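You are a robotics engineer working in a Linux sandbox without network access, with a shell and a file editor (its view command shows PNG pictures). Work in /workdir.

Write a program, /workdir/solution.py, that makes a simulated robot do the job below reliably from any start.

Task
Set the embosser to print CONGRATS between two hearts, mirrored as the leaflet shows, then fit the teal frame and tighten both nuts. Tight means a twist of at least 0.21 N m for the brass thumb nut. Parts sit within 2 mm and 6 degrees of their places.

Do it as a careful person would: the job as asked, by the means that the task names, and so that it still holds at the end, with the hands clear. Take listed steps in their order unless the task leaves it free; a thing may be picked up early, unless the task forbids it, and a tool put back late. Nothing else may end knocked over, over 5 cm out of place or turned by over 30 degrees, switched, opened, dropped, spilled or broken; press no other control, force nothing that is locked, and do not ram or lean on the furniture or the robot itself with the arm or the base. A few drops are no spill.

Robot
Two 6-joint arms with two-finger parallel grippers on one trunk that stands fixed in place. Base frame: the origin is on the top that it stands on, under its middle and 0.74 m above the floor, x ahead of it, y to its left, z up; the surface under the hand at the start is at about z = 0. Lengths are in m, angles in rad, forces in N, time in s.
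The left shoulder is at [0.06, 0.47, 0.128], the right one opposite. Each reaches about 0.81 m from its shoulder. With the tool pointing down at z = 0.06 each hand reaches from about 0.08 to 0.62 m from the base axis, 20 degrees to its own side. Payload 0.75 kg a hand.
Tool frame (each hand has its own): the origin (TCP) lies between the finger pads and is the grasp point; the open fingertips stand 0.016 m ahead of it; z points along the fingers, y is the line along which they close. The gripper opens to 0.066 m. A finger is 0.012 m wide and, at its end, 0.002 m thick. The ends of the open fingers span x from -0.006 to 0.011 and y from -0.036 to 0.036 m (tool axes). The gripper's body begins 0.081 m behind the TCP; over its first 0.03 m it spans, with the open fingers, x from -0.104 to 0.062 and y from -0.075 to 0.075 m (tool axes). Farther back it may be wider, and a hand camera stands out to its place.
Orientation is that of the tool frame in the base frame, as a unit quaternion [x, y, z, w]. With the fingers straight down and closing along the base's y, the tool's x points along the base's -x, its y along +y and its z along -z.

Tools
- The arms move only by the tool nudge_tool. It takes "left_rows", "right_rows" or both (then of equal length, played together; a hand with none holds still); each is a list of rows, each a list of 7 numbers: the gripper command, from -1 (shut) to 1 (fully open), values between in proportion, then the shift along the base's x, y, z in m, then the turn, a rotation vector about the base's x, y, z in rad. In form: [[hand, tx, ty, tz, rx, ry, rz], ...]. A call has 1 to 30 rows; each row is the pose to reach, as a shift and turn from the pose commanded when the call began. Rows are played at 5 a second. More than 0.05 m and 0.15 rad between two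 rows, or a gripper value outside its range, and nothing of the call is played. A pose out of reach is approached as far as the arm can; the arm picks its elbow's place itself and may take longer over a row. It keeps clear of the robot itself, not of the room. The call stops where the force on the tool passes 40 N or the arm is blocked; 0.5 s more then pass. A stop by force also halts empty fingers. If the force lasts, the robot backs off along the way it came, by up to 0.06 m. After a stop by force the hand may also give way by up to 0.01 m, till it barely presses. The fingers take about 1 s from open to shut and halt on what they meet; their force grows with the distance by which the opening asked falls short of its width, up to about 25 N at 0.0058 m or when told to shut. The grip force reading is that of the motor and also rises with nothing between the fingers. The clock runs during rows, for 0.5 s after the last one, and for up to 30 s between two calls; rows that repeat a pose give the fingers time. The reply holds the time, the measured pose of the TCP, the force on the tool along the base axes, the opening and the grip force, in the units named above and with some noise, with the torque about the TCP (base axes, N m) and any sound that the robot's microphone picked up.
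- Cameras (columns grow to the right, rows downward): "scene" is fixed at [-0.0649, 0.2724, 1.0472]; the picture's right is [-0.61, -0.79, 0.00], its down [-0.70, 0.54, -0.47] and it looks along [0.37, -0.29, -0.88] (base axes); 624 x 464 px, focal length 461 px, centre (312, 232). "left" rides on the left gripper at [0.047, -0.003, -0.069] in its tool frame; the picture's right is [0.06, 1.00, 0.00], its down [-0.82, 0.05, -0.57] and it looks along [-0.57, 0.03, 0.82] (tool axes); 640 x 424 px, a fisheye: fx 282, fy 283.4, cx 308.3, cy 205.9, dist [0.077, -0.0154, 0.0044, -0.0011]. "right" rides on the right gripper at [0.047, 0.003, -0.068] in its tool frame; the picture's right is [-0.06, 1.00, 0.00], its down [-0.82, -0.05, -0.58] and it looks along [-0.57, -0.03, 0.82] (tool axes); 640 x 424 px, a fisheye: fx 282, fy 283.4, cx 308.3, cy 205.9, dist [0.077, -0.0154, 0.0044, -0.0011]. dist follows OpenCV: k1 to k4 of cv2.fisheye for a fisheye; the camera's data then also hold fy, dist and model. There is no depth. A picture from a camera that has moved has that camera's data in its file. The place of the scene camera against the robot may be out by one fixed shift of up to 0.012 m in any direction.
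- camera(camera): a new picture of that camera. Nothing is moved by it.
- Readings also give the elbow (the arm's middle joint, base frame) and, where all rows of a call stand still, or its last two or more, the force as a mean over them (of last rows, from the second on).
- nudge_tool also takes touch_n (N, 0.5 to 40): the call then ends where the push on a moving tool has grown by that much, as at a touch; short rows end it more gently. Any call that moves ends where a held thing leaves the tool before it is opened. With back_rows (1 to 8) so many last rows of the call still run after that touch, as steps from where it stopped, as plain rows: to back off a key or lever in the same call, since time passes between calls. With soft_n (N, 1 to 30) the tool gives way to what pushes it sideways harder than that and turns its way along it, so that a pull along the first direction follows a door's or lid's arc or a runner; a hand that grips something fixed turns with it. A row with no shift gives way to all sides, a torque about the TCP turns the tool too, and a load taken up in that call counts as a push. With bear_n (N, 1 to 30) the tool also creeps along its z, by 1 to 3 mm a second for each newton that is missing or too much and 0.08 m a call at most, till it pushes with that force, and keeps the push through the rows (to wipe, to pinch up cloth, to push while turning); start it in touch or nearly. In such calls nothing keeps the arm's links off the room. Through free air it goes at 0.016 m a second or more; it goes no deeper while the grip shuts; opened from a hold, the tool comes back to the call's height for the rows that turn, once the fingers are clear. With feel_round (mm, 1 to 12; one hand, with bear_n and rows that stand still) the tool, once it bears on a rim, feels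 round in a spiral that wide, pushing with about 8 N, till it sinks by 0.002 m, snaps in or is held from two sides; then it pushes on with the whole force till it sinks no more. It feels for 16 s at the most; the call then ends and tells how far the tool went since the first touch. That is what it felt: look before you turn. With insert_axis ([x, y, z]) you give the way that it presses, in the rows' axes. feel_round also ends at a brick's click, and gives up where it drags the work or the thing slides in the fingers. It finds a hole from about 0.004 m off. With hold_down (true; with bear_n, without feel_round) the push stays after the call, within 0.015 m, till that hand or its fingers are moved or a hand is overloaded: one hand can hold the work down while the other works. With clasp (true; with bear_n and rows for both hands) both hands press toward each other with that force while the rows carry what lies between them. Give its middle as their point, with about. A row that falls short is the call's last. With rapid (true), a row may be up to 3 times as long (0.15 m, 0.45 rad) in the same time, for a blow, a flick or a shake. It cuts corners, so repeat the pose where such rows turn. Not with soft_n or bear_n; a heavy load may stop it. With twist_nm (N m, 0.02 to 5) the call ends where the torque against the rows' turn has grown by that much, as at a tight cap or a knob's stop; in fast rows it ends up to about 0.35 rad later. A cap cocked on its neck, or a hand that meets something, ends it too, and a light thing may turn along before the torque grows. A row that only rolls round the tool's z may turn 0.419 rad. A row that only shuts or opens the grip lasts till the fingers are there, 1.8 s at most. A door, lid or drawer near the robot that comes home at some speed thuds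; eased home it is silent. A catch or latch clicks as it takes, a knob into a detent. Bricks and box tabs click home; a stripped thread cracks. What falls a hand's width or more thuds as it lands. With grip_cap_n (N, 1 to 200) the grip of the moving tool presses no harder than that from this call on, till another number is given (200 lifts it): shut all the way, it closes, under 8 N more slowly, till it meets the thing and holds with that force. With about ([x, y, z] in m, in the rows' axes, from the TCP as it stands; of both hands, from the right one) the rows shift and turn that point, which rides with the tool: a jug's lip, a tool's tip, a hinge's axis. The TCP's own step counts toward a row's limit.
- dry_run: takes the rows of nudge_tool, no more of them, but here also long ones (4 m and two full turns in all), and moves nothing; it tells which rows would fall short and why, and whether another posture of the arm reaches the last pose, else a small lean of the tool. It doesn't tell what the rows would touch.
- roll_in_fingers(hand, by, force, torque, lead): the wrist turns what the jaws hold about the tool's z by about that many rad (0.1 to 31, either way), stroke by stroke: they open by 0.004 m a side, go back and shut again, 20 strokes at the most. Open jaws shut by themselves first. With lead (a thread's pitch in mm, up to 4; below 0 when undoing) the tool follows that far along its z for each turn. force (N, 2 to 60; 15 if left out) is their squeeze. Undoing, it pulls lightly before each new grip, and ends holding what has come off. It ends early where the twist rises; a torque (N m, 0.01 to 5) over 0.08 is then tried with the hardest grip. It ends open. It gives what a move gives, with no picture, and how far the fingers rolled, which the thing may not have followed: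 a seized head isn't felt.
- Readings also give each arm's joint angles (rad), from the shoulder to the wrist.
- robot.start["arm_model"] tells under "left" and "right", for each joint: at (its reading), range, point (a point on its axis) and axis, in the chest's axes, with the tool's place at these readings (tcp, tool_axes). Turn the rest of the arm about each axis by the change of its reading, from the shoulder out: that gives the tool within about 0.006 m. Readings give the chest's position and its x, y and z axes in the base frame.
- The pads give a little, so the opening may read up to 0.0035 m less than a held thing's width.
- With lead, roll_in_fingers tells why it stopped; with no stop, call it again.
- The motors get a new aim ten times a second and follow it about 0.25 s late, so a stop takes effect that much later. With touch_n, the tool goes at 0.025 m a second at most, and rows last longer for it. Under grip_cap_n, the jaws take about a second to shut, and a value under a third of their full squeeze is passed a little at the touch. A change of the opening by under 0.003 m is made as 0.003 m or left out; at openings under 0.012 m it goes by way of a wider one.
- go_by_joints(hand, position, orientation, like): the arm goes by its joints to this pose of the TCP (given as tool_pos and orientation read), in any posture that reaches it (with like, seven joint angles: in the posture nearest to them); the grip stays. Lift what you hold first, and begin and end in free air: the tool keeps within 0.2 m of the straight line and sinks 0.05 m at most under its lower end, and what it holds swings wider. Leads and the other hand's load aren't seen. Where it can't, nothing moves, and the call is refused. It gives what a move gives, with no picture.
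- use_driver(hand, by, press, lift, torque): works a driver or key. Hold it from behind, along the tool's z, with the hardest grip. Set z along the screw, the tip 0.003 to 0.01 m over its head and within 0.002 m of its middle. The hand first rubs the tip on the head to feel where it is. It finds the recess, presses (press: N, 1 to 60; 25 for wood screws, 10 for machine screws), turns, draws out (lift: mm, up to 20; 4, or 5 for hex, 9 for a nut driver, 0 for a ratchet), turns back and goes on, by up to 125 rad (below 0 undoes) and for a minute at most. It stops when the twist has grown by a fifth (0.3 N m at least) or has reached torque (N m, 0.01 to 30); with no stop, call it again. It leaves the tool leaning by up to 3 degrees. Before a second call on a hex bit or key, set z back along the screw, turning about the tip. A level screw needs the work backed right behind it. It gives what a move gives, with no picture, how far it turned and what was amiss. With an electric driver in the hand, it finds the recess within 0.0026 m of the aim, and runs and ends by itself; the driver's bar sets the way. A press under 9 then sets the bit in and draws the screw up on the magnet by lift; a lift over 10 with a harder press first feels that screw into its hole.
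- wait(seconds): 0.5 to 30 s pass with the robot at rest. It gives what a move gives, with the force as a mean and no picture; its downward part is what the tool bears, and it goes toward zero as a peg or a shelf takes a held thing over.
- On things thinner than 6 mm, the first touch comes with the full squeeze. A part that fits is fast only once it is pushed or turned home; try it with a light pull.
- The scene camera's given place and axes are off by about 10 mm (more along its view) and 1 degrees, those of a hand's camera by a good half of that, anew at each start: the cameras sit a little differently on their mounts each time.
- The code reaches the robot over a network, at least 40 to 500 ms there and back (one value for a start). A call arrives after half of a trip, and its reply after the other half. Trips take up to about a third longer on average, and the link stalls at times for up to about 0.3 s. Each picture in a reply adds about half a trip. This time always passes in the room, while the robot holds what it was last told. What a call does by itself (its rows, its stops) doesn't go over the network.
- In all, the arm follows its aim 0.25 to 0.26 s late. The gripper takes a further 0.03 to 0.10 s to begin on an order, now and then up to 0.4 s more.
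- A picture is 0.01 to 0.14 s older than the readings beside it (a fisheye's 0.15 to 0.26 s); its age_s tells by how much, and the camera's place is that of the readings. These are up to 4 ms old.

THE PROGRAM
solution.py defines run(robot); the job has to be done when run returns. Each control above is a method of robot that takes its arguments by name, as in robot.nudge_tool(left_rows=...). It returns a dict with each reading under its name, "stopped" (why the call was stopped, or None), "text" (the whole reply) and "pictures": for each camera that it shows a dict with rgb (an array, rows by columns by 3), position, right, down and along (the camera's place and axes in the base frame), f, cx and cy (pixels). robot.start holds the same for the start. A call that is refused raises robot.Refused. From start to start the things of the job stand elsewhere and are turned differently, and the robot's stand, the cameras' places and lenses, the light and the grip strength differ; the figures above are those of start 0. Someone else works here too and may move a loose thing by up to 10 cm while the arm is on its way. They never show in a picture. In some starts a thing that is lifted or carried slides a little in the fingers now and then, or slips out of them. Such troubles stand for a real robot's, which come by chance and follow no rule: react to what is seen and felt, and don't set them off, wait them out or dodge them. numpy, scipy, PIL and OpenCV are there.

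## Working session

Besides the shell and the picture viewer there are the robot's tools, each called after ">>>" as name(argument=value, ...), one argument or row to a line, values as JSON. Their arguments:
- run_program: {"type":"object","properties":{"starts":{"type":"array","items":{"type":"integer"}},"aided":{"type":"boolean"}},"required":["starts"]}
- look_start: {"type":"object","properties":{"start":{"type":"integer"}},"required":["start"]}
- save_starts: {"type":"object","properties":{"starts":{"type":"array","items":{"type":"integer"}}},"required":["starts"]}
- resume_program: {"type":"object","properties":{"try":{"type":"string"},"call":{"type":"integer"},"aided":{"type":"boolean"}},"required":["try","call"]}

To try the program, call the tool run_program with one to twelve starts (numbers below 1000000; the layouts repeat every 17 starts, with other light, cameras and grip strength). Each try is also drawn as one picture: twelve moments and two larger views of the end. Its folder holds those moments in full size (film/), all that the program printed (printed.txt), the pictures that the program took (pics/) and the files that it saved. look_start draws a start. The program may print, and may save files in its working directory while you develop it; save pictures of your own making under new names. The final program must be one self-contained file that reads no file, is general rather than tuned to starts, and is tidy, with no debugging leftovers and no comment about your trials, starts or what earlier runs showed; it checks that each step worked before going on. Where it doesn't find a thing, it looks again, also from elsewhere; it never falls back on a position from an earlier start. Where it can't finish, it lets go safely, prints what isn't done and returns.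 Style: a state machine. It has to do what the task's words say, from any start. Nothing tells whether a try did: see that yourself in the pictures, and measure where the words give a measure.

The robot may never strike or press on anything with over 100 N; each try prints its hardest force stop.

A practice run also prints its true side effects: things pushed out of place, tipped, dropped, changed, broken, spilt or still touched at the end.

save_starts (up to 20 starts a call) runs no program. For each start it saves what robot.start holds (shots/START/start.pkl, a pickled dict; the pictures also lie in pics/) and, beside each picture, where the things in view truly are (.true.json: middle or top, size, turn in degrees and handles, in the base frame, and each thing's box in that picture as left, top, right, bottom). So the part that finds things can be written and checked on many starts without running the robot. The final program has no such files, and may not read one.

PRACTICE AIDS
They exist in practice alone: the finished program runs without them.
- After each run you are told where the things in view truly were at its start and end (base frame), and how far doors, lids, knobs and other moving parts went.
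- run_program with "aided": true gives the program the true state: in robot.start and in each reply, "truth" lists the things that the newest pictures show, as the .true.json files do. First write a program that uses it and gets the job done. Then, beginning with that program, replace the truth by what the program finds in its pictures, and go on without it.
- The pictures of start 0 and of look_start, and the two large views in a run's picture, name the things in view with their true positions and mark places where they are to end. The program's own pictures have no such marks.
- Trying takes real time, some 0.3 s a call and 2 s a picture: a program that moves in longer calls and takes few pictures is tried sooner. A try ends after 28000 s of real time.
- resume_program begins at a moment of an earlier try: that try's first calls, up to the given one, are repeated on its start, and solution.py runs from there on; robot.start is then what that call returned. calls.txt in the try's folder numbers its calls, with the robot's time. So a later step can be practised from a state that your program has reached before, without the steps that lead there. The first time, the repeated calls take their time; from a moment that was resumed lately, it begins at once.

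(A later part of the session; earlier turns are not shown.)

View /workdir/dev/b.png

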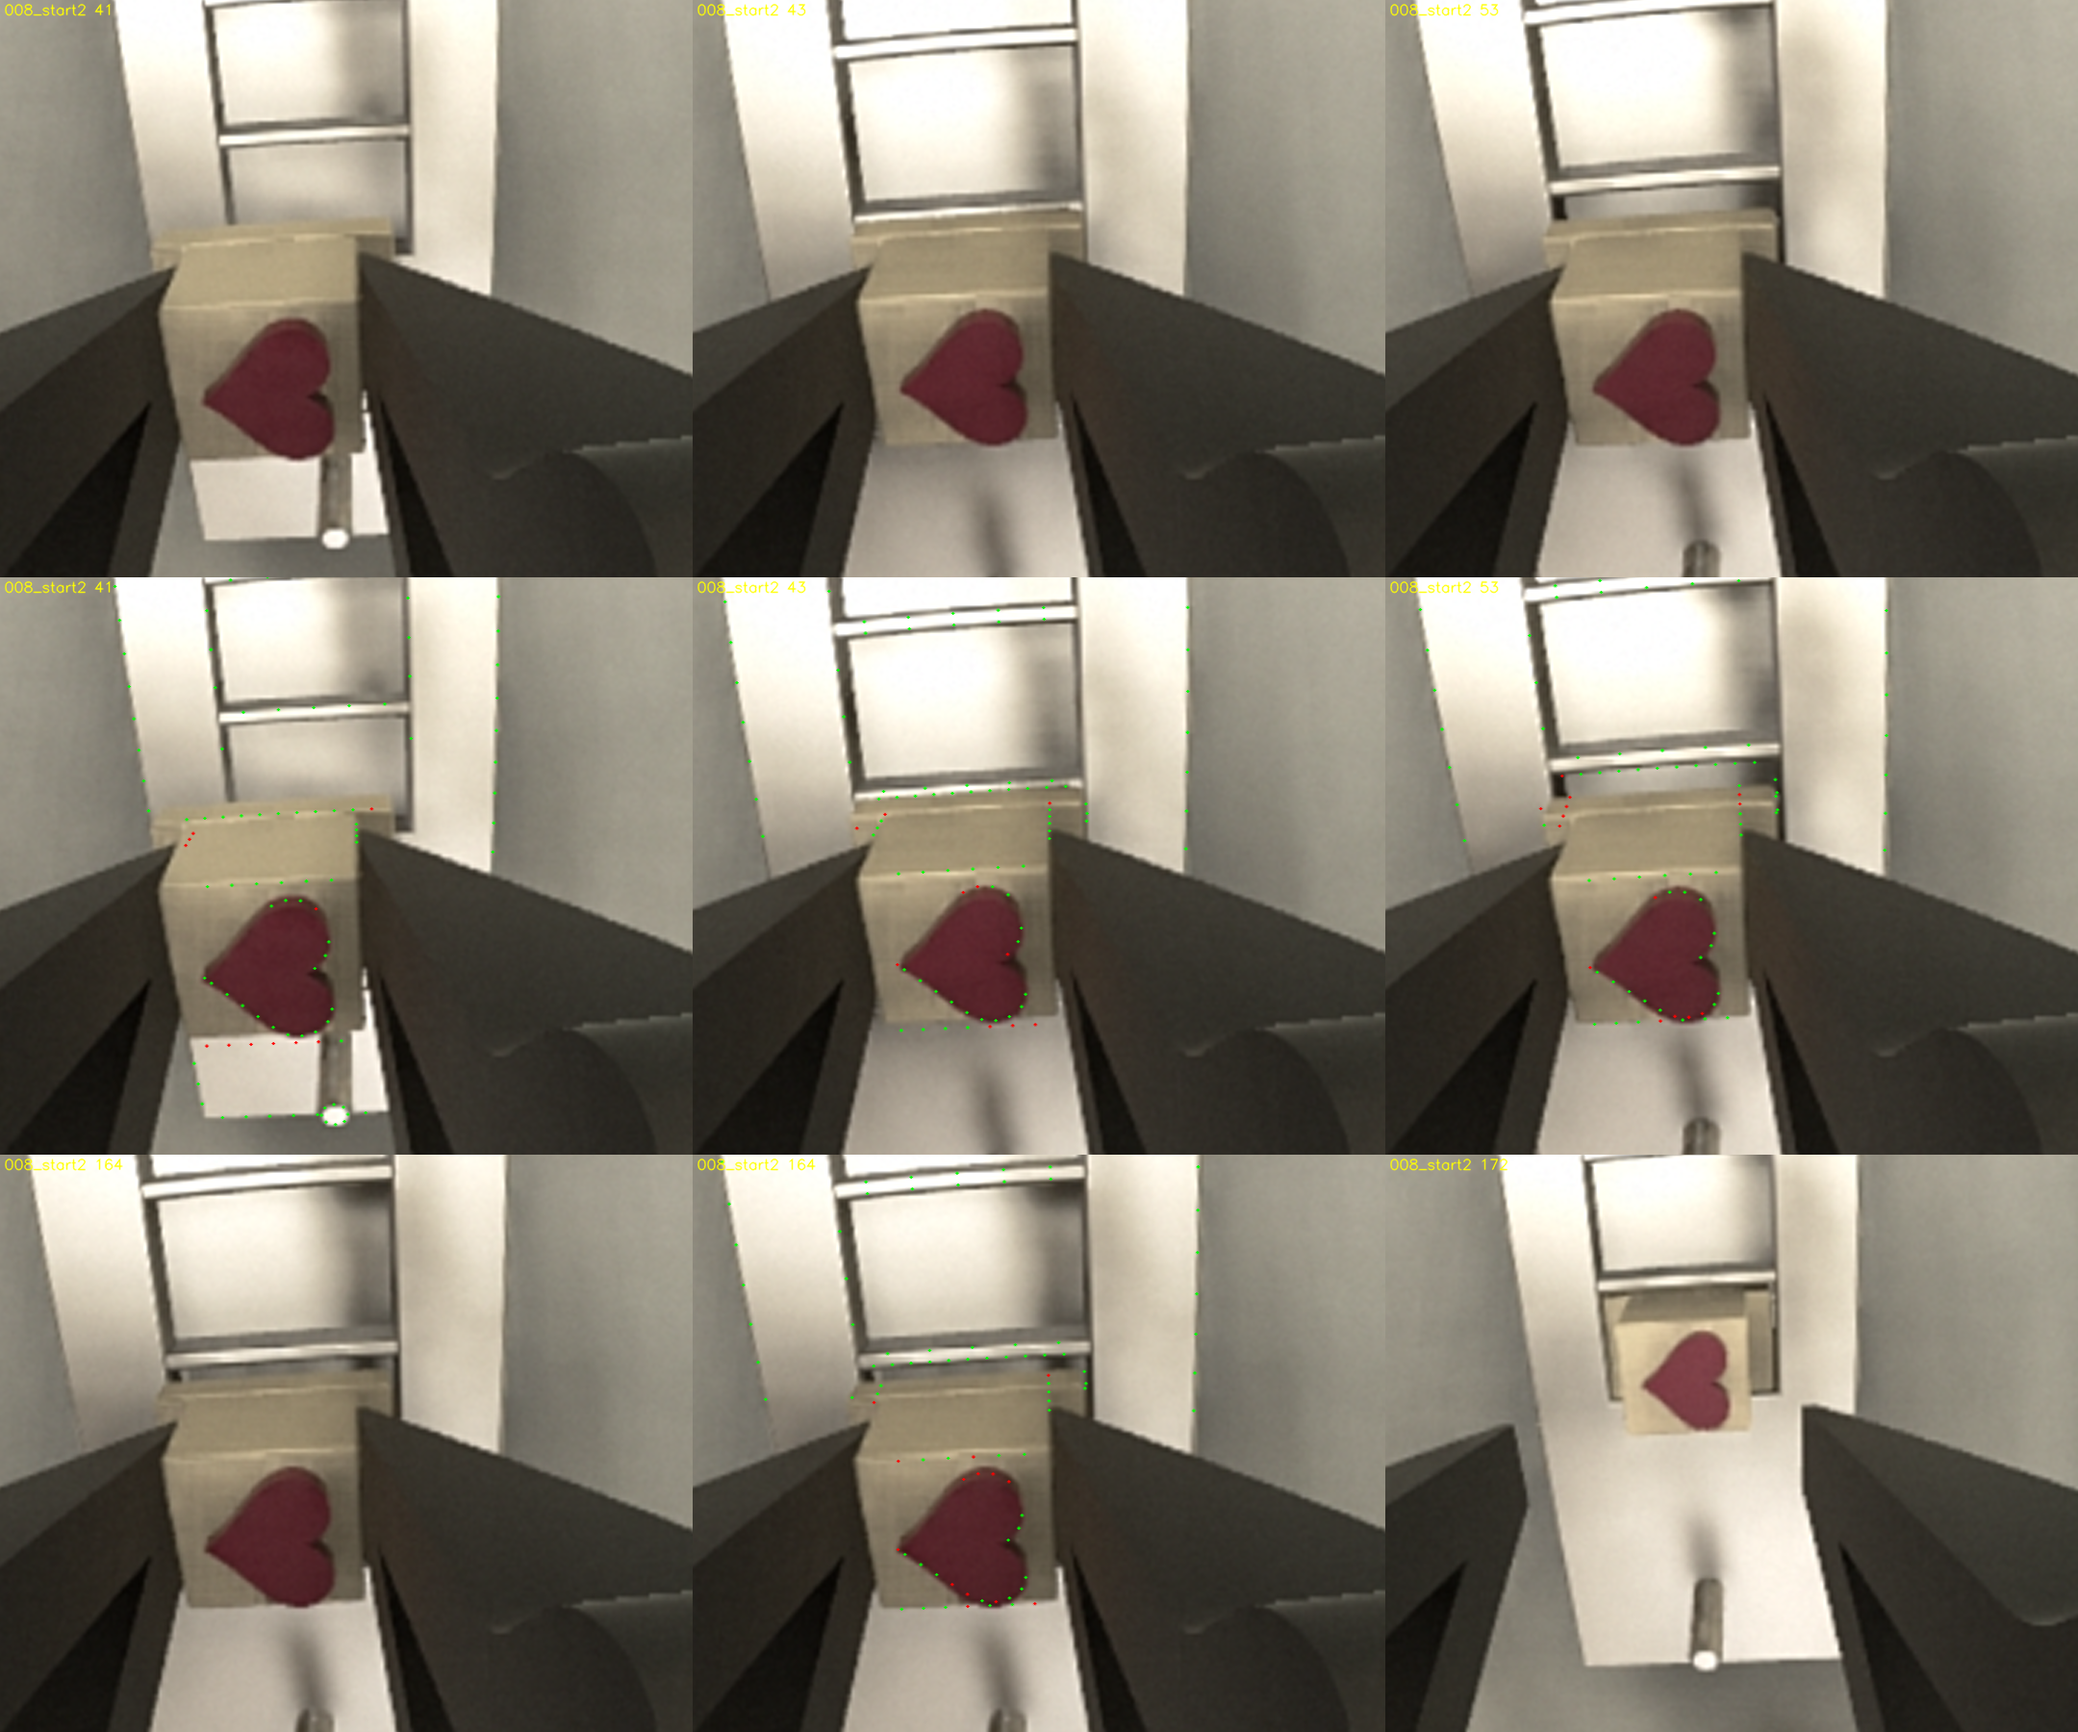

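View /workdir/dev/a.png

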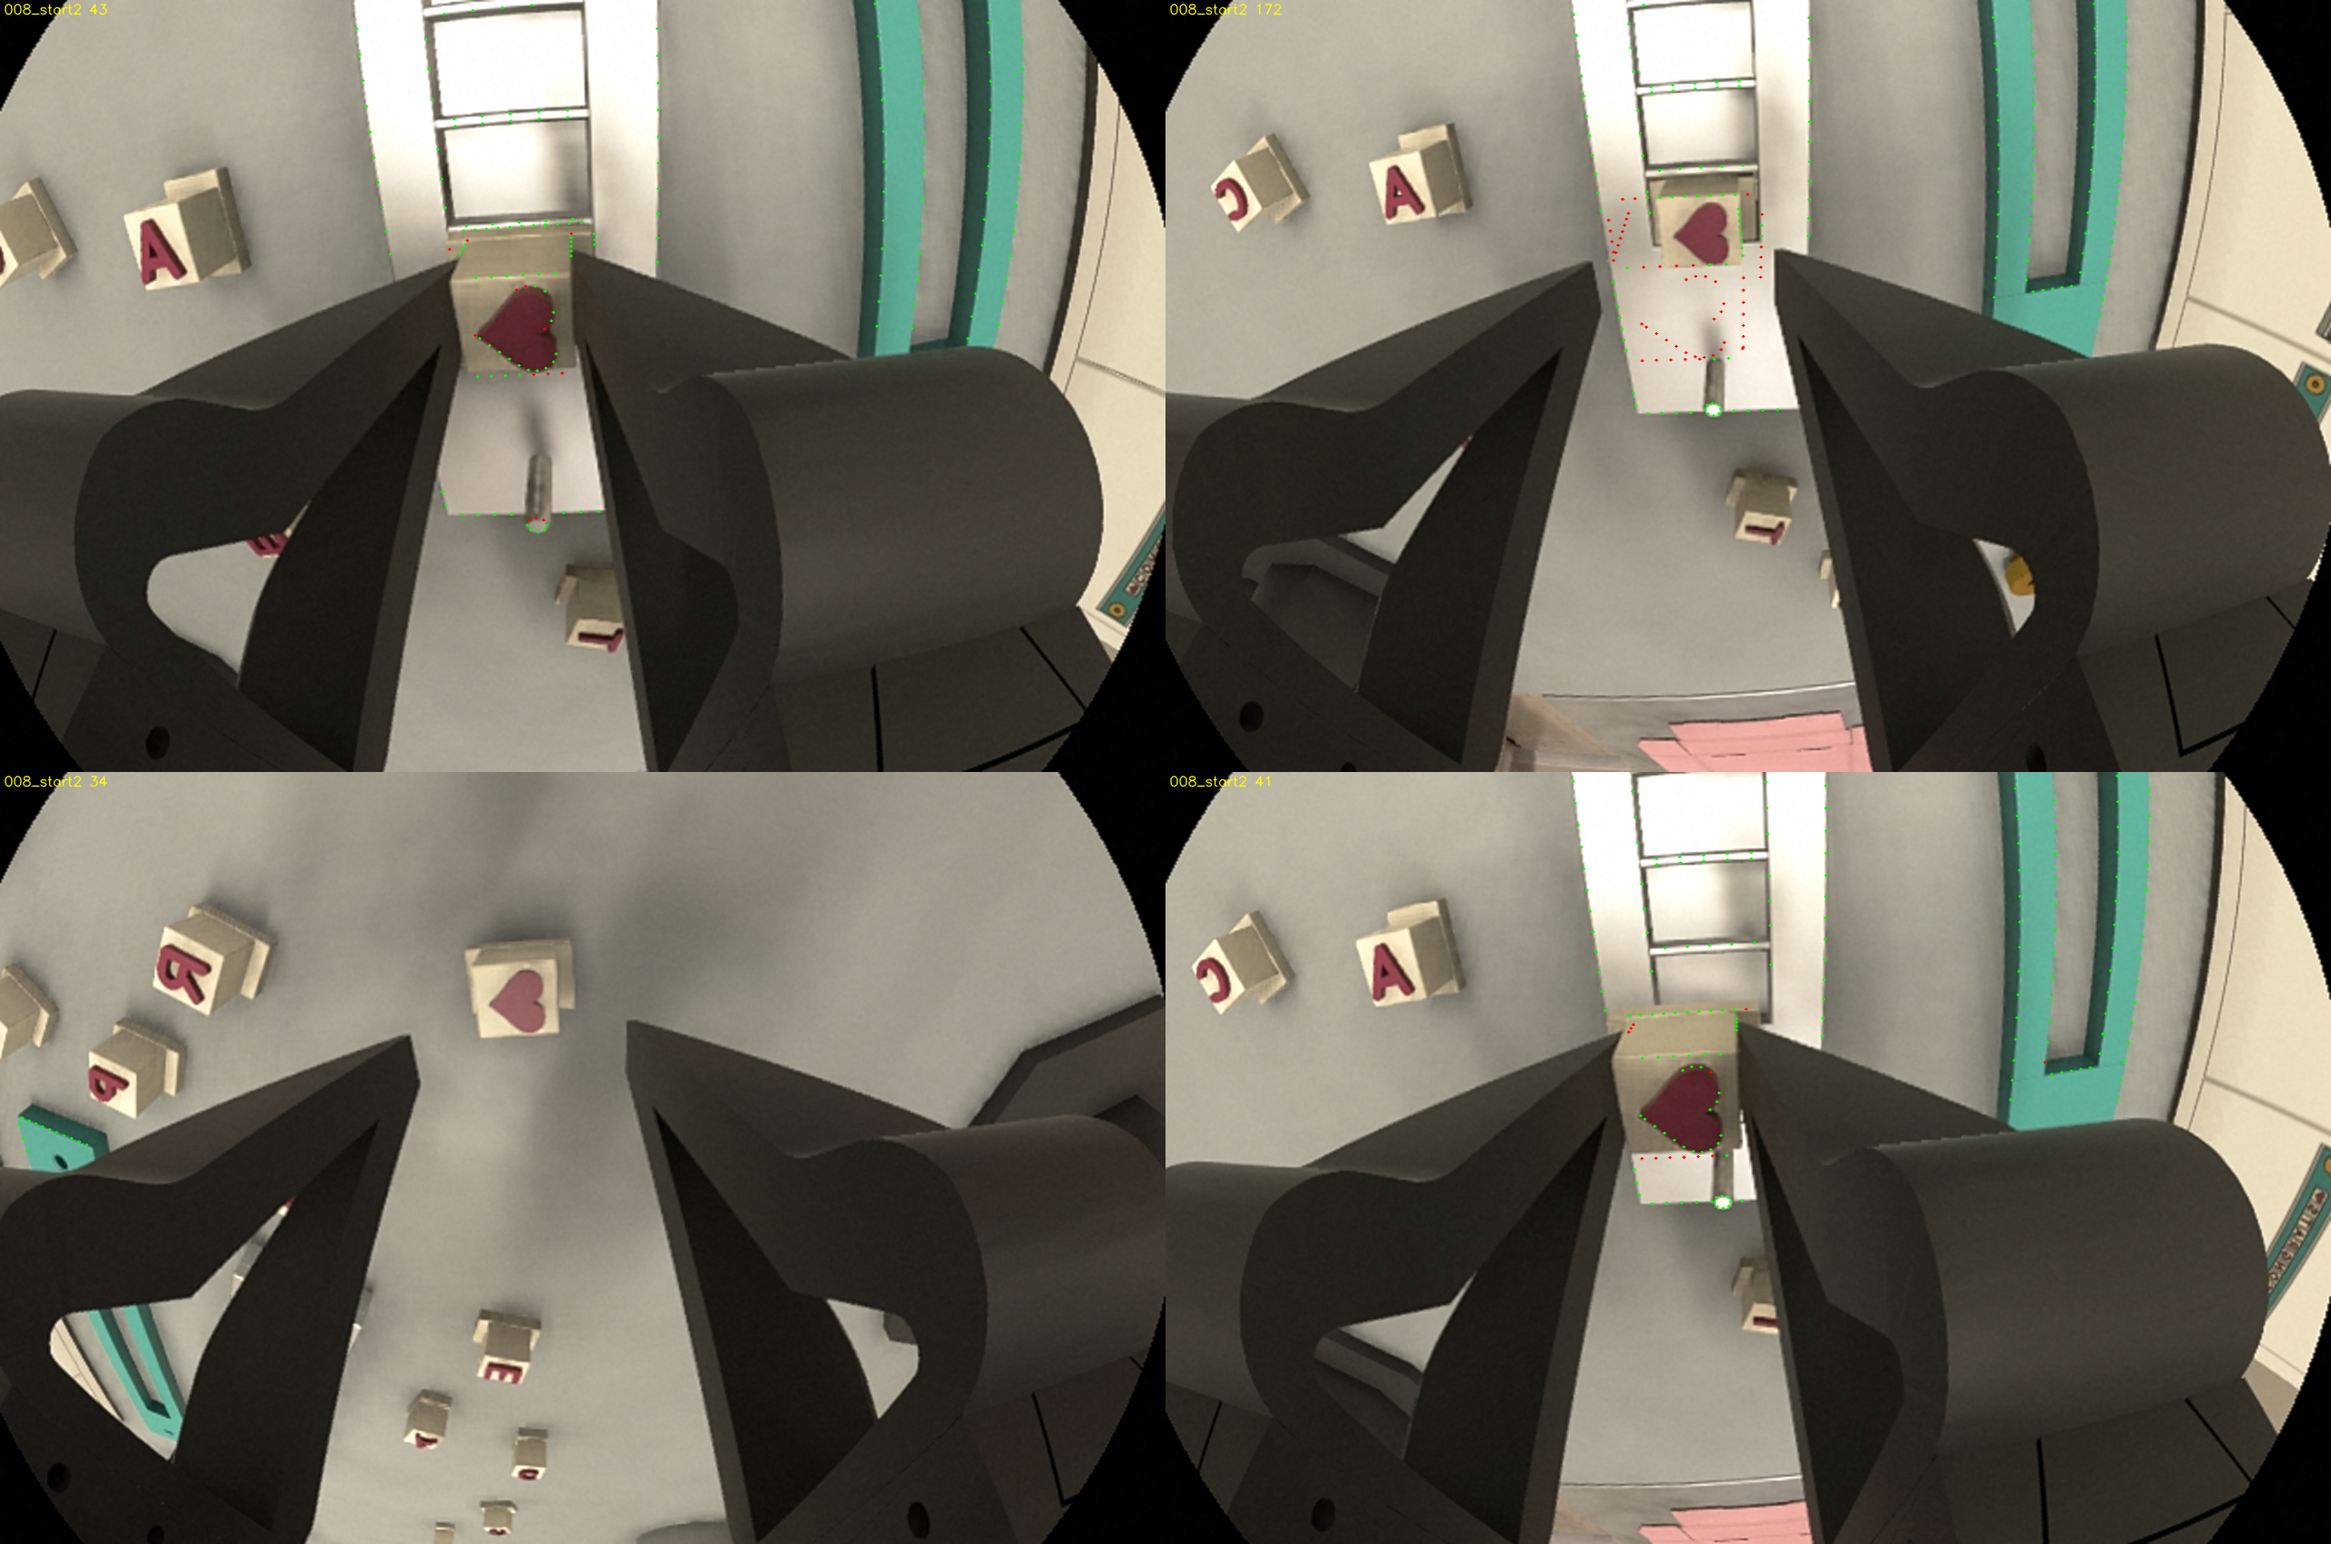

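```bash
cd /workdir; wc -l src/*.py dev/*.py; cat src/a_math.py src/b_edges.py
```

```text
    92 src/a_math.py
   205 src/b_edges.py
   169 src/c_parts.py
    87 src/d_belief.py
   259 src/e_arm.py
   335 src/f_scene.py
   113 src/g_plan.py
   124 src/h_steps.py
   344 src/i_job.py
     4 src/z_run.py
    11 dev/crop.py
    28 dev/exp_base.py
    10 dev/finger0.py
    26 dev/finger1.py
    63 dev/finger2.py
    93 dev/fitgeo.py
    11 dev/fric.py
    24 dev/fric2.py
    38 dev/fric3.py
     3 dev/fric4.py
    27 dev/geo.py
   103 dev/geo2.py
    42 dev/kin0.py
    15 dev/leaf1.py
    27 dev/lib.py
    27 dev/load_views.py
    25 dev/maps.py
    12 dev/mont.py
    22 dev/offline0.py
    22 dev/ov1.py
    16 dev/overview.py
    14 dev/quant.py
    72 dev/rec.py
    36 dev/rp.py
    10 dev/showlog.py
    23 dev/t_fric.py
    44 dev/t_survey.py
    49 dev/tile1.py
     4 dev/wall.py
  2629 total
import enum
import itertools
import math

import cv2
import numpy as np
from scipy.optimize import least_squares, linear_sum_assignment
from scipy.spatial.transform import Rotation

MM = 0.001
DEG = math.pi / 180
X_AXIS, Y_AXIS, UP = np.eye(3)


# ---------------------------------------------------------------- rigid motions

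def rot(vector):
    return cv2.Rodrigues(np.asarray(vector, float))[0]


def rotvec(matrix):
    return Rotation.from_matrix(matrix).as_rotvec()


def pose(R=None, p=(0, 0, 0)):
    T = np.eye(4)
    if R is not None:
        T[:3, :3] = R
    T[:3, 3] = p
    return T


def shift(x=0.0, y=0.0, z=0.0):
    return pose(None, (x, y, z))


def flat(x, y, yaw, z=0.0):
    return pose(rot(UP * yaw), (x, y, z))


def yaw_of(T):
    return math.atan2(T[1, 0] - T[0, 1], T[0, 0] + T[1, 1])


def tilt_of(T):
    return math.acos(np.clip(T[2, 2], -1, 1))


def inv(T):
    return pose(T[:3, :3].T, -T[:3, :3].T @ T[:3, 3])


def apply(T, points):
    return np.asarray(points, float) @ T[:3, :3].T + T[:3, 3]


def step_to_pose(step):
    return pose(rot(step[3:]), step[:3])


def pose_to_step(T):
    return np.r_[T[:3, 3], rotvec(T[:3, :3])]


def gap(T, goal):
    """The shift and the turn, in the base's axes, from one pose to another."""
    return np.r_[goal[:3, 3] - T[:3, 3], rotvec(goal[:3, :3] @ T[:3, :3].T)]


def adjoint(T):
    """Carries a small step (shift, turn) from T's own axes into the axes that T is given in."""
    R, p = T[:3, :3], T[:3, 3]
    return np.block([[R, np.cross(p, R.T).T], [np.zeros((3, 3)), R]])


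def spread(*sigmas):
    return np.diag(np.square(sigmas))


def wrap(angle):
    return (angle + math.pi) % (2 * math.pi) - math.pi


def unit(v):
    v = np.asarray(v, float)
    return v / (np.linalg.norm(v, axis=-1, keepdims=True) + 1e-12)


def orthonormal(columns):
    u, _, vt = np.linalg.svd(np.array(columns, float).T)
    return u @ vt


# ---------------------------------------------------------------- pictures and outline fitting

class Lens:
    """The fisheye of a hand camera."""

    def __init__(self, picture):
        self.f = np.array([picture["f"], picture.get("fy", picture["f"])], float)
        self.c = np.array([picture["cx"], picture["cy"]], float)
        self.k = np.array(picture["dist"], float)
        self.shape = picture["rgb"].shape[:2]
        v, u = np.mgrid[:self.shape[0], :self.shape[1]]
        self.grid = self.rays(np.stack([u, v], -1)).astype(np.float32)
        self.inside = self.grid[..., 2] > math.cos(60 * DEG)

    def _bend(self, t):
        t2 = t * t
        return 1 + t2 * (self.k[0] + t2 * (self.k[1] + t2 * (self.k[2] + t2 * self.k[3])))

    def project(self, X):
        r = np.hypot(X[..., 0], X[..., 1]) + 1e-12
        t = np.minimum(np.arctan2(r, X[..., 2]), 1.6)
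        return X[..., :2] * (t * self._bend(t) / r)[..., None] * self.f + self.c

    def rays(self, uv):
        xy = (np.asarray(uv, float) - self.c) / self.f
        bent = np.linalg.norm(xy, axis=-1) + 1e-12
        t = bent
        for _ in range(10):
            t = bent / self._bend(t)
        return np.concatenate([xy * (np.sin(t) / bent)[..., None], np.cos(t)[..., None]], -1)


class Photo:
    """A white-balanced picture with one channel for each colour that matters."""

    def __init__(self, rgb, lens):
        self.lens = lens
        img = cv2.GaussianBlur(rgb.astype(np.float32), (0, 0), 0.6)
        some = img[::4, ::4][lens.inside[::4, ::4]]
        top = some.max(1)
        grey = some[(top > 0.55 * np.percentile(top, 75)) & (top < 250)]
        chroma = np.log(grey[:, [0, 2]] + 1) - np.log(grey[:, 1:2] + 1)
        cast = np.median(chroma, 0)
        for radius in (0.15, 0.08, 0.05):
            near = np.linalg.norm(chroma - cast, axis=1) < radius
            if near.any():
                cast = np.median(chroma[near], 0)
        level = np.median(grey[:, 1])
        balanced = img / (np.exp([cast[0], 0, cast[1]]) * level).astype(np.float32)
        red, green, blue = np.log(balanced + 0.08).transpose(2, 0, 1)
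        self.channels = {"light": np.log(balanced.mean(2) + 0.25), "red": red - 1.3 * green + 0.3 * blue,
                         "teal": (green + blue) / 2 - red, "gold": (red + green) / 2 - blue}
        self.clear = lens.inside.copy()

    def sample(self, channel, uv):
        uv = np.asarray(uv, np.float32)
        return cv2.remap(self.channels[channel], uv[..., 0], uv[..., 1], cv2.INTER_LINEAR,
                         borderMode=cv2.BORDER_REPLICATE)

    def shows(self, uv):
        h, w = self.clear.shape
        u, v = np.round(uv[..., 0]).astype(int), np.round(uv[..., 1]).astype(int)
        return (u > 1) & (u < w - 2) & (v > 1) & (v < h - 2) & self.clear[v.clip(0, h - 1), u.clip(0, w - 1)]


CHANNELS = ("light", "red", "teal", "gold")


class Outline:
    """Sample points on the edges of a part, in its own frame.

    Each has its tangent, the way along which the channel rises (zero if either way may),
    and a face that must look at the camera. Boxes (low and high corner) hide what lies behind them.
    """

    def __init__(self, boxes=()):
        self.rows = np.zeros((0, 14))
        self.boxes = [(np.eye(4), np.array(lo, float), np.array(hi, float)) for lo, hi in boxes]

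    def add(self, points, tangents, rising=(0, 0, 0), face=(0, 0, 0), channel="light", tag=0):
        rows = np.zeros((len(points), 14))
        rows[:, 0:3], rows[:, 3:6], rows[:, 6:9], rows[:, 9:12] = points, unit(tangents), rising, unit(face)
        rows[:, 12], rows[:, 13] = CHANNELS.index(channel), tag
        self.rows = np.vstack([self.rows, rows])

    def line(self, a, b, pitch, *args, trim=1.2 * MM, **kwargs):
        a, b = np.array(a, float), np.array(b, float)
        length = np.linalg.norm(b - a)
        count = max(1, round((length - 2 * trim) / pitch))
        along = (trim + (np.arange(count) + 0.5) / count * (length - 2 * trim)) / length
        self.add(a + along[:, None] * (b - a), b - a, *args, **kwargs)

    def circle(self, centre, radius, count, outward, **kwargs):
        angles = np.arange(count) * 2 * math.pi / count
        out = np.stack([np.cos(angles), np.sin(angles), 0 * angles], 1)
        self.add(np.array(centre) + radius * out, np.cross(UP, out), outward * out, **kwargs)

    def joined(self, other, T=np.eye(4)):
        both = Outline()
        rows = other.rows.copy()
        rows[:, :12] = (rows[:, :12].reshape(-1, 4, 3) @ T[:3, :3].T).reshape(-1, 12)
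        rows[:, :3] += T[:3, 3]
        both.rows = np.vstack([self.rows, rows])
        both.boxes = self.boxes + moved_boxes(other.boxes, T)
        return both


def moved_boxes(boxes, T):
    return [(T @ B, lo, hi) for B, lo, hi in boxes]


def hidden(points, eye, boxes, grow=0.0):
    """Which points lie behind one of the boxes, seen from the eye."""
    out = np.zeros(len(points), bool)
    for B, lo, hi in boxes:
        back = inv(B)
        start = apply(back, points)
        way = apply(back, eye) - start
        way[np.abs(way) < 1e-9] = 1e-9
        a, b = (lo - grow - start) / way, (hi + grow - start) / way
        enter, leave = np.minimum(a, b).max(1), np.maximum(a, b).min(1)
        out |= (enter < leave) & (leave > 0) & (enter < 1)
    return out


class Fit:
    """Result of an outline fit: the pose in the camera, how firmly and which way the edges pull, and what matched."""

    def __init__(self, T, info, pull, rows, error):
        self.T, self.info, self.pull, self.rows, self.error = T, info, pull, rows, error
        self.count = int(np.sum(error < 1.0))
        self.share = self.count / max(len(error), 1)

    def share_of(self, tag):
        error = self.error[self.rows[:, 13] == tag]
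        return float(np.mean(error < 1.0)) if len(error) else 0.0


def edge_candidates(photo, outline, T, reach, blockers, far):
    """For each visible outline point: the edges along its normal, and how a small step moves it there."""
    rows, eye = outline.rows, inv(T)[:3, 3]
    to_eye = eye - rows[:, :3]
    uv = photo.lens.project(apply(T, rows[:, :3]))
    keep = photo.shows(uv) & (np.sum(unit(to_eye) * rows[:, 9:12], 1) >= np.where(rows[:, 9:12].any(1), 0.06, -1))
    keep &= np.linalg.norm(to_eye, axis=1) < far
    keep[keep] = ~hidden(rows[keep, :3], eye, outline.boxes, -0.15 * MM)
    keep[keep] = ~hidden(rows[keep, :3], eye, blockers, 1.2 * MM)
    rows, uv = rows[keep], uv[keep]
    if len(rows) < 6:
        return None
    points = rows[:, :3]
    flow = np.stack([(photo.lens.project(apply(T, points + 1e-5 * axis)) - uv) / 1e-5 for axis in np.eye(3)], -1)
    tangent = unit(np.einsum("nij,nj->ni", flow, rows[:, 3:6]))
    normal = tangent[:, ::-1] * [-1, 1]
    across = np.einsum("ni,nij->nj", normal, flow)
    sign = np.sign(np.sum(across * rows[:, 6:9], 1))
    s = np.arange(-reach - 1.5, reach + 1.6, 0.5)
    slope = np.zeros((len(rows), len(s) - 4))
    for index in np.unique(rows[:, 12]):
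        mine = rows[:, 12] == index
        line = uv[mine, None] + normal[mine, None] * s[:, None]
        profile = sum(photo.sample(CHANNELS[int(index)], line + side * tangent[mine, None]) for side in (-1.2, 0, 1.2))
        slope[mine] = (profile[:, 4:] + profile[:, 3:-1] - profile[:, 1:-3] - profile[:, :-4]) / 9
    slope = np.where(sign[:, None] == 0, np.abs(slope), slope * sign[:, None])
    before, here, after = slope[:, :-2], slope[:, 1:-1], slope[:, 2:]
    peaks = np.where((here > before) & (here >= after) & (here > 0.008), here, 0)
    place = s[3:-3] + 0.25 * (before - after) / np.minimum(before - 2 * here + after, -1e-9)
    best = np.argsort(-peaks, 1)[:, :4]
    peaks, place = np.take_along_axis(peaks, best, 1), np.take_along_axis(place, best, 1)
    weight = peaks / (peaks + 0.02) * np.sqrt(peaks / (peaks[:, :1] + 1e-9))
    return rows, np.hstack([across, np.cross(points, across)]), np.where(peaks > 0, place, 1e3), weight


def fit_outline(photo, outline, T, cov, blockers=(), far=0.6, starts=60):
    """Finds a part near the pose T (in the camera), which is uncertain by cov (in the part's axes)."""
    prior = np.linalg.inv(cov)
    rng = np.random.default_rng(0)
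    total = np.zeros(6)
    found = edge_candidates(photo, outline, T, 1, blockers, far)
    if found is None:
        return None
    wide = float(np.clip(2.5 * np.sqrt(np.percentile(np.einsum("ni,ij,nj->n", found[1], cov, found[1]), 80)), 3, 40))
    for reach, tries, widths in ((wide, starts, np.geomspace(max(wide / 4, 1.5), 1.0, 9)),
                                 (max(3.0, wide / 4), 1, (1.5, 1.0, 1.0, 0.7)), (2.5, 1, (0.7, 0.6, 0.5, 0.5))):
        found = edge_candidates(photo, outline, T @ step_to_pose(total), round(reach), blockers, far)
        if found is None:
            return None
        rows, J, place, weight = found
        outer = (J[:, :, None] * J[:, None, :]).reshape(len(J), 36)
        steps = rng.standard_normal((tries, 6)) @ np.linalg.cholesky(cov).T
        steps[0] = 0
        for width in widths:
            miss = place - (steps @ J.T)[..., None]
            pull = weight / (1 + (miss / width) ** 2) ** 2
            trust = pull / (pull.sum(2, keepdims=True) + 0.1) / (2 * width ** 2)
            info = (trust.sum(2) @ outer).reshape(-1, 6, 6)
            force = (trust * miss).sum(2) @ J - (steps + total) @ prior
            steps = steps + np.linalg.solve(info + prior, force[..., None])[..., 0]
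        miss = place - (steps @ J.T)[..., None]
        score = (weight / (1 + miss ** 2)).max(2).sum(1)
        best = int(np.argmax(score - 0.5 * np.einsum("mi,ij,mj->m", steps + total, prior, steps + total)))
        total = pose_to_step(step_to_pose(total) @ step_to_pose(steps[best]))
    return Fit(T @ step_to_pose(total), info[best], prior @ total, rows, np.abs(miss[best]).min(1))
```

```bash
cd /workdir; cat src/c_parts.py src/d_belief.py
```

```text
# ---------------------------------------------------------------- the shapes of the parts

WORD = "♥CONGRATS♥"                     # mirrored: it runs from the robot's right to its left
RAIL_TOP, POCKET_FLOOR, POCKET_PITCH = 20 * MM, 13.6 * MM, 20.97 * MM
STUD_X, STUD_TOP = 143 * MM, 42 * MM
FRAME_HEIGHT, NUT_HEIGHT = 10 * MM, 18 * MM
LETTER_FOOT, LETTER_TOP = 24.3 * MM, 26 * MM
PAGE_LEAN = 34 * DEG
BODY, GLYPH, BORE = 1, 2, 3             # tags of outline points


def mm(*values):
    return np.array(values, float) * MM


def pocket(index):
    return shift((4.5 - index) * POCKET_PITCH, 0, POCKET_FLOOR)


def rail_outline():
    rail = Outline([(mm(-162, -28, 0), mm(162, 28, 13))] + [(mm(x - 3, -3, 20), mm(x + 3, 3, 41)) for x in (-143, 143)])
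    for s in (-1, 1):
        for a, b, out in (((-161.6, s * 27.5), (161.6, s * 27.5), s * Y_AXIS),
                          ((s * 161.6, -27.5), (s * 161.6, 27.5), s * X_AXIS)):
            rail.line(mm(*a, 20), mm(*b, 20), 5 * MM, -out, tag=BODY)
        for index in range(len(WORD)):
            x = pocket(index)[0, 3] / MM
            rail.line(mm(x - 9.8, s * 14.45, 20), mm(x + 9.8, s * 14.45, 20), 5 * MM, s * Y_AXIS, -s * Y_AXIS)
            rail.line(mm(x + s * 9.8, -14.45, 20), mm(x + s * 9.8, 14.45, 20), 5 * MM, s * X_AXIS,
                      0.15 * UP - s * X_AXIS)
        rail.circle((s * STUD_X, 0, STUD_TOP), 2.15 * MM, 8, 0)
    return rail


def frame_outline():
    frame = Outline([(mm(-160, -22, 1.5), mm(160, -10.6, 10)), (mm(-160, 10.6, 1.5), mm(160, 22, 10)),
                     (mm(-160, -22, 1.5), mm(-106, 22, 10)), (mm(106, -22, 1.5), mm(160, 22, 10))])
    for s in (-1, 1):
        for a, b, out, pitch in (((-160, s * 21.9), (160, s * 21.9), s * Y_AXIS, 7),
                               ((s * 160, -21.9), (s * 160, 21.9), s * X_AXIS, 4),
                               ((-106, s * 10.55), (106, s * 10.55), -s * Y_AXIS, 7),
                               ((s * 106, -10.55), (s * 106, 10.55), -s * X_AXIS, 4)):
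            frame.line(mm(*a, 10), mm(*b, 10), pitch * MM, -out, -out, "teal", BODY)
            frame.line(mm(*a, 10), mm(*b, 10), pitch * MM, -out, out - 0.1 * UP, "light", BODY)
        frame.circle((s * STUD_X, 0, FRAME_HEIGHT), 3.3 * MM, 10, 1, tag=BORE)
    return frame


def nut_outline():
    nut = Outline([(mm(-9.5, -9.5, 0), mm(9.5, 9.5, 18))])
    angles = np.arange(36) * 10 * DEG
    out = np.stack([np.cos(angles), np.sin(angles), 0 * angles], 1)
    along = np.cross(UP, out)
    nut.add(13.9 * MM * out + NUT_HEIGHT * UP, along, -out, 0.15 * UP - out, "gold", BODY)
    nut.add(13.7 * MM * out + NUT_HEIGHT * UP, along, -out, out - 0.15 * UP, "light")
    nut.add(13.9 * MM * out + 6 * MM * UP, along, -out, out, "gold", BODY)
    nut.circle(NUT_HEIGHT * UP, 3.9 * MM, 14, 1, tag=BORE)
    return nut


def leaflet_outline():
    page = pose(rot(X_AXIS * (math.pi / 2 - PAGE_LEAN)))
    sheet = Outline([(mm(-210, 0, -2), mm(210, 320, 0))])
    sheet.line(mm(-210, 2, 0), mm(210, 2, 0), 8 * MM, Y_AXIS, tag=BODY)
    for s in (-1, 1):
        sheet.line(mm(s * 210, 2, 0), mm(s * 210, 200, 0), 8 * MM, -s * X_AXIS)
    return Outline().joined(sheet, page)


def finger_outline(opening):
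    edges = (((-0.5, 0.1, 14), (-21, 5.8, -42.4), -X_AXIS, 2.5), ((1.5, 0, 15.7), (10, 0, 15.8), UP, 1.4),
             ((8.5, 5.5, -29.3), (10.7, 6.7, -40.8), -X_AXIS, 2), ((11.7, 6.8, -43.5), (18.2, 7.4, -50.3), -X_AXIS, 1.6),
             ((19.1, 7.7, -55.6), (12.1, 7.2, -55.9), UP, 1.4), ((9.5, 1.8, 16.6), (18.6, 21.8, -28.9), X_AXIS, 2.1))
    fingers = Outline()
    for s in (-1, 1):
        for a, b, rising, pitch in edges:
            a, b = [(mm(*end) + opening / 2 * Y_AXIS) * (1, s, 1) for end in (a, b)]
            fingers.line(a, b, pitch * MM, rising, trim=0)
    return fingers


def finger_hulls(opening):
    """Corner points of convex pieces that cover the fingers, in the tool frame."""
    pieces = (((-0.5, 0, 16), (10, 2, 16), (19, 22, -29), (-21, 6, -42)),
              ((19, 22, -29), (28, 35, -50), (28, 8, -50), (21, 6, -37), (-21, 6, -42), (-23, 7, -58), (25, 9, -65)))
    return [(mm(*piece) + opening / 2 * Y_AXIS) * (1, s, 1) for piece in pieces for s in (-1, 1)]


def arc(x, y, a, b, first, last):
    angles = np.linspace(first, last, 40) * DEG
    return list(zip(x + a * np.cos(angles), y + b * np.sin(angles)))


BOWL = [(-4, -6), (-4, 6)] + arc(0.5, 2.7, 3.8, 3.3, 90, -90) + [(-4, -0.6)]
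STROKES = {                             # middle lines in mm, as the letters print
    "♥": [],
    "A": [[(-5, -6), (0, 6), (5, -6)], [(-3.4, -2.3), (3.4, -2.3)]],
    "C": [arc(0.6, 0, 5.2, 6.1, 45, 315)],
    "E": [[(4, 6), (-4, 6), (-4, -6), (4, -6)], [(-4, 0), (3, 0)]],
    "G": [arc(0.3, 0, 5.2, 6.1, 45, 345) + [(5.3, -1), (1.2, -1)]],
    "N": [[(-4.5, -6), (-4.5, 6), (4.5, -6), (4.5, 6)]],
    "O": [arc(0, 0, 5, 6, 0, 360)],
    "P": [BOWL],
    "R": [BOWL, [(0, -0.6), (4.5, -6)]],
    "S": [arc(0, 3, 4.2, 3, 25, 270) + arc(0, -3, 4.2, 3, 90, -155)],
    "T": [[(-5, 6), (5, 6)], [(0, 6), (0, -6)]],
}
SAME_UPSIDE_DOWN = "NOS"


class Glyph:
    """The raised, mirrored letter of a tile: as a drawing, and as an outline together with the tile's body."""

    SIZE, CELL = 240, 0.1 * MM
    PATCH = np.stack([*np.meshgrid(*[np.linspace(-9.3, 9.3, 32) * MM] * 2), np.zeros((32, 32))], -1)

    def __init__(self, letter):
        self.letter = letter
        ink = np.zeros((self.SIZE, self.SIZE), np.uint8)

        def cells(points):
            return np.round((mm(*points) * (-1, 1) / self.CELL + self.SIZE / 2) * 16).astype(np.int32)

        cv2.polylines(ink, [cells(stroke) for stroke in STROKES[letter]], False, 1, 24, shift=4)
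        if letter == "♥":
            cv2.fillPoly(ink, [cells(arc(3.4, 3, 3.5, 3.5, -45, 165) + arc(-3.4, 3, 3.5, 3.5, 15, 225) + [(0, -5.8)])],
                         1, shift=4)
        self.ink = ink.astype(np.float32)
        self.soft = cv2.GaussianBlur(self.ink, (0, 0), 8)
        self.middle = np.r_[(np.argwhere(ink).mean(0)[::-1] - self.SIZE / 2) * self.CELL, 0]
        self.outline = self._body()
        rise = np.gradient(cv2.GaussianBlur(self.ink, (0, 0), 3))
        for contour in cv2.findContours(ink, cv2.RETR_LIST, cv2.CHAIN_APPROX_NONE)[0]:
            u, v = contour[::14, 0].T
            inward = unit(np.stack([rise[1][v, u], rise[0][v, u], 0.0 * u], 1))
            points = np.stack([u - self.SIZE / 2, v - self.SIZE / 2, 0 * u], 1) * self.CELL
            for z, face in ((LETTER_TOP, inward + 0.15 * UP), (LETTER_FOOT, -inward)):
                self.outline.add(points + z * UP, np.cross(UP, inward), inward, face, "red", GLYPH)

    @staticmethod
    def _body():
        body = Outline([(mm(-8.7, -9.4, 0), mm(8.7, 9.4, 24.3)), (mm(-8.8, -13.6, 0), mm(8.8, 13.6, 3.6)),
                        (mm(-6, -7, 24.3), mm(6, 7, 24.3))])
        for s in (-1, 1):
            edges = [((-8.7, s * 9.4, 24.3), (8.7, s * 9.4, 24.3)), ((s * 8.7, -9.4, 24.3), (s * 8.7, 9.4, 24.3)),
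                     ((-8.8, s * 13.6, 3.6), (8.8, s * 13.6, 3.6)), ((-8.8, s * 13.6, 0), (8.8, s * 13.6, 0)),
                     ((s * 8.8, -13.6, 0), (s * 8.8, 13.6, 0))]
            edges += [((s * 8.7, t * 9.4, 3.6), (s * 8.7, t * 9.4, 24.3)) for t in (-1, 1)]
            for a, b in edges:
                body.line(mm(*a), mm(*b), 2.2 * MM, tag=BODY)
        return body

    def drawn(self, points):
        cells = (points[..., :2] / self.CELL + self.SIZE / 2).astype(np.float32)
        return cv2.remap(self.soft, cells[..., 0], cells[..., 1], cv2.INTER_LINEAR)

    def likeness(self, photo, T):
        """Correlation between the picture and this letter on a tile with the pose T in the camera."""
        points = self.PATCH + LETTER_TOP * UP
        ray = points - inv(T)[:3, 3]
        ray /= np.maximum(-ray[..., 2:], 1e-3)
        drawing = np.max([self.drawn(points + ray * depth) for depth in mm(0, 0.85, 1.7)], 0)
        return float(standard(drawing) @ standard(photo.sample("red", photo.lens.project(apply(T, points)))))


def standard(patch):
    return unit(patch.ravel() - patch.mean())


# ---------------------------------------------------------------- what is known of every pose

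class Belief:
    """A Kalman filter over the arms' joint errors, the cameras' mounts and the poses of the things."""

    def __init__(self):
        self.cov = np.zeros((0, 0))
        self.members = []

    def enrol(self, member, cov):
        member.slot = slice(len(self.cov), len(self.cov) + len(cov))
        self.cov = np.pad(self.cov, (0, len(cov)))
        self.cov[member.slot, member.slot] = cov
        self.members.append(member)

    def fade(self, slot, keep, cov):
        """Keeps a share of what is known of some states, and adds doubt to them."""
        self.cov[slot] *= keep
        self.cov[:, slot] *= keep
        self.cov[slot, slot] += cov

    def expect(self, thing, camera):
        """The thing's pose in the camera, and how it depends on the states."""
        T = thing.pose()
        return inv(camera.pose()) @ T, adjoint(inv(T)) @ (thing.sensitivity() - camera.sensitivity())

    def absorb(self, thing, camera, fit):
        trust = min(1.0, 50 / max(fit.count, 1))
        info, pull = trust * fit.info, trust * fit.pull
        back = adjoint(inv(fit.T))
        noise = back @ spread(*mm(0.08, 0.08, 0.08), 0.0007, 0.0007, 0.0007) @ back.T
        applied = np.zeros(len(self.cov))
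        for _ in range(3):
            T, H = self.expect(thing, camera)
            cross = self.cov @ H.T
            gain = cross @ np.linalg.inv(np.eye(6) + info @ (noise + H @ cross))
            change = gain @ (pull + info @ (pose_to_step(inv(T) @ fit.T) + H @ applied))
            for member in self.members:
                member.correct((change - applied)[member.slot])
            applied = change
        self.cov -= gain @ info @ cross.T
        self.cov = (self.cov + self.cov.T) / 2


class Thing:
    """Something rigid, placed relative to its carrier: the table (None), another thing or an arm."""

    def __init__(self, belief, kind, outline, local, cov, carrier=None):
        self.belief, self.kind, self.outline = belief, kind, outline
        self.local, self.carrier = local, carrier
        self.quality = 0.0
        belief.enrol(self, cov)

    def pose(self):
        return self.local if self.carrier is None else self.carrier.pose() @ self.local

    def position(self):
        return self.pose()[:3, 3]

    def boxes(self):
        return moved_boxes(self.outline.boxes, self.pose())

    def sensitivity(self):
        S = np.zeros((6, len(self.belief.cov))) if self.carrier is None else self.carrier.sensitivity()
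        S[:, self.slot] = adjoint(self.pose())
        return S

    def correct(self, step):
        self.local = self.local @ step_to_pose(step)

    def put(self, T, cov, carrier=None):
        """Forgets where it was: it is now at about T in the base frame, and rides on the carrier."""
        self.local, self.carrier = (T if carrier is None else inv(carrier.pose()) @ T), carrier
        self.belief.fade(self.slot, 0, cov)

    def doubt(self, cov):
        self.belief.fade(self.slot, 1, cov)


def on_table(shift_sigma, turn_sigma):
    return spread(shift_sigma, shift_sigma, 0.1 * MM, 0.001, 0.001, turn_sigma)


def anyhow(shift_sigma, turn_sigma):
    return spread(*[shift_sigma] * 3, *[turn_sigma] * 3)
```

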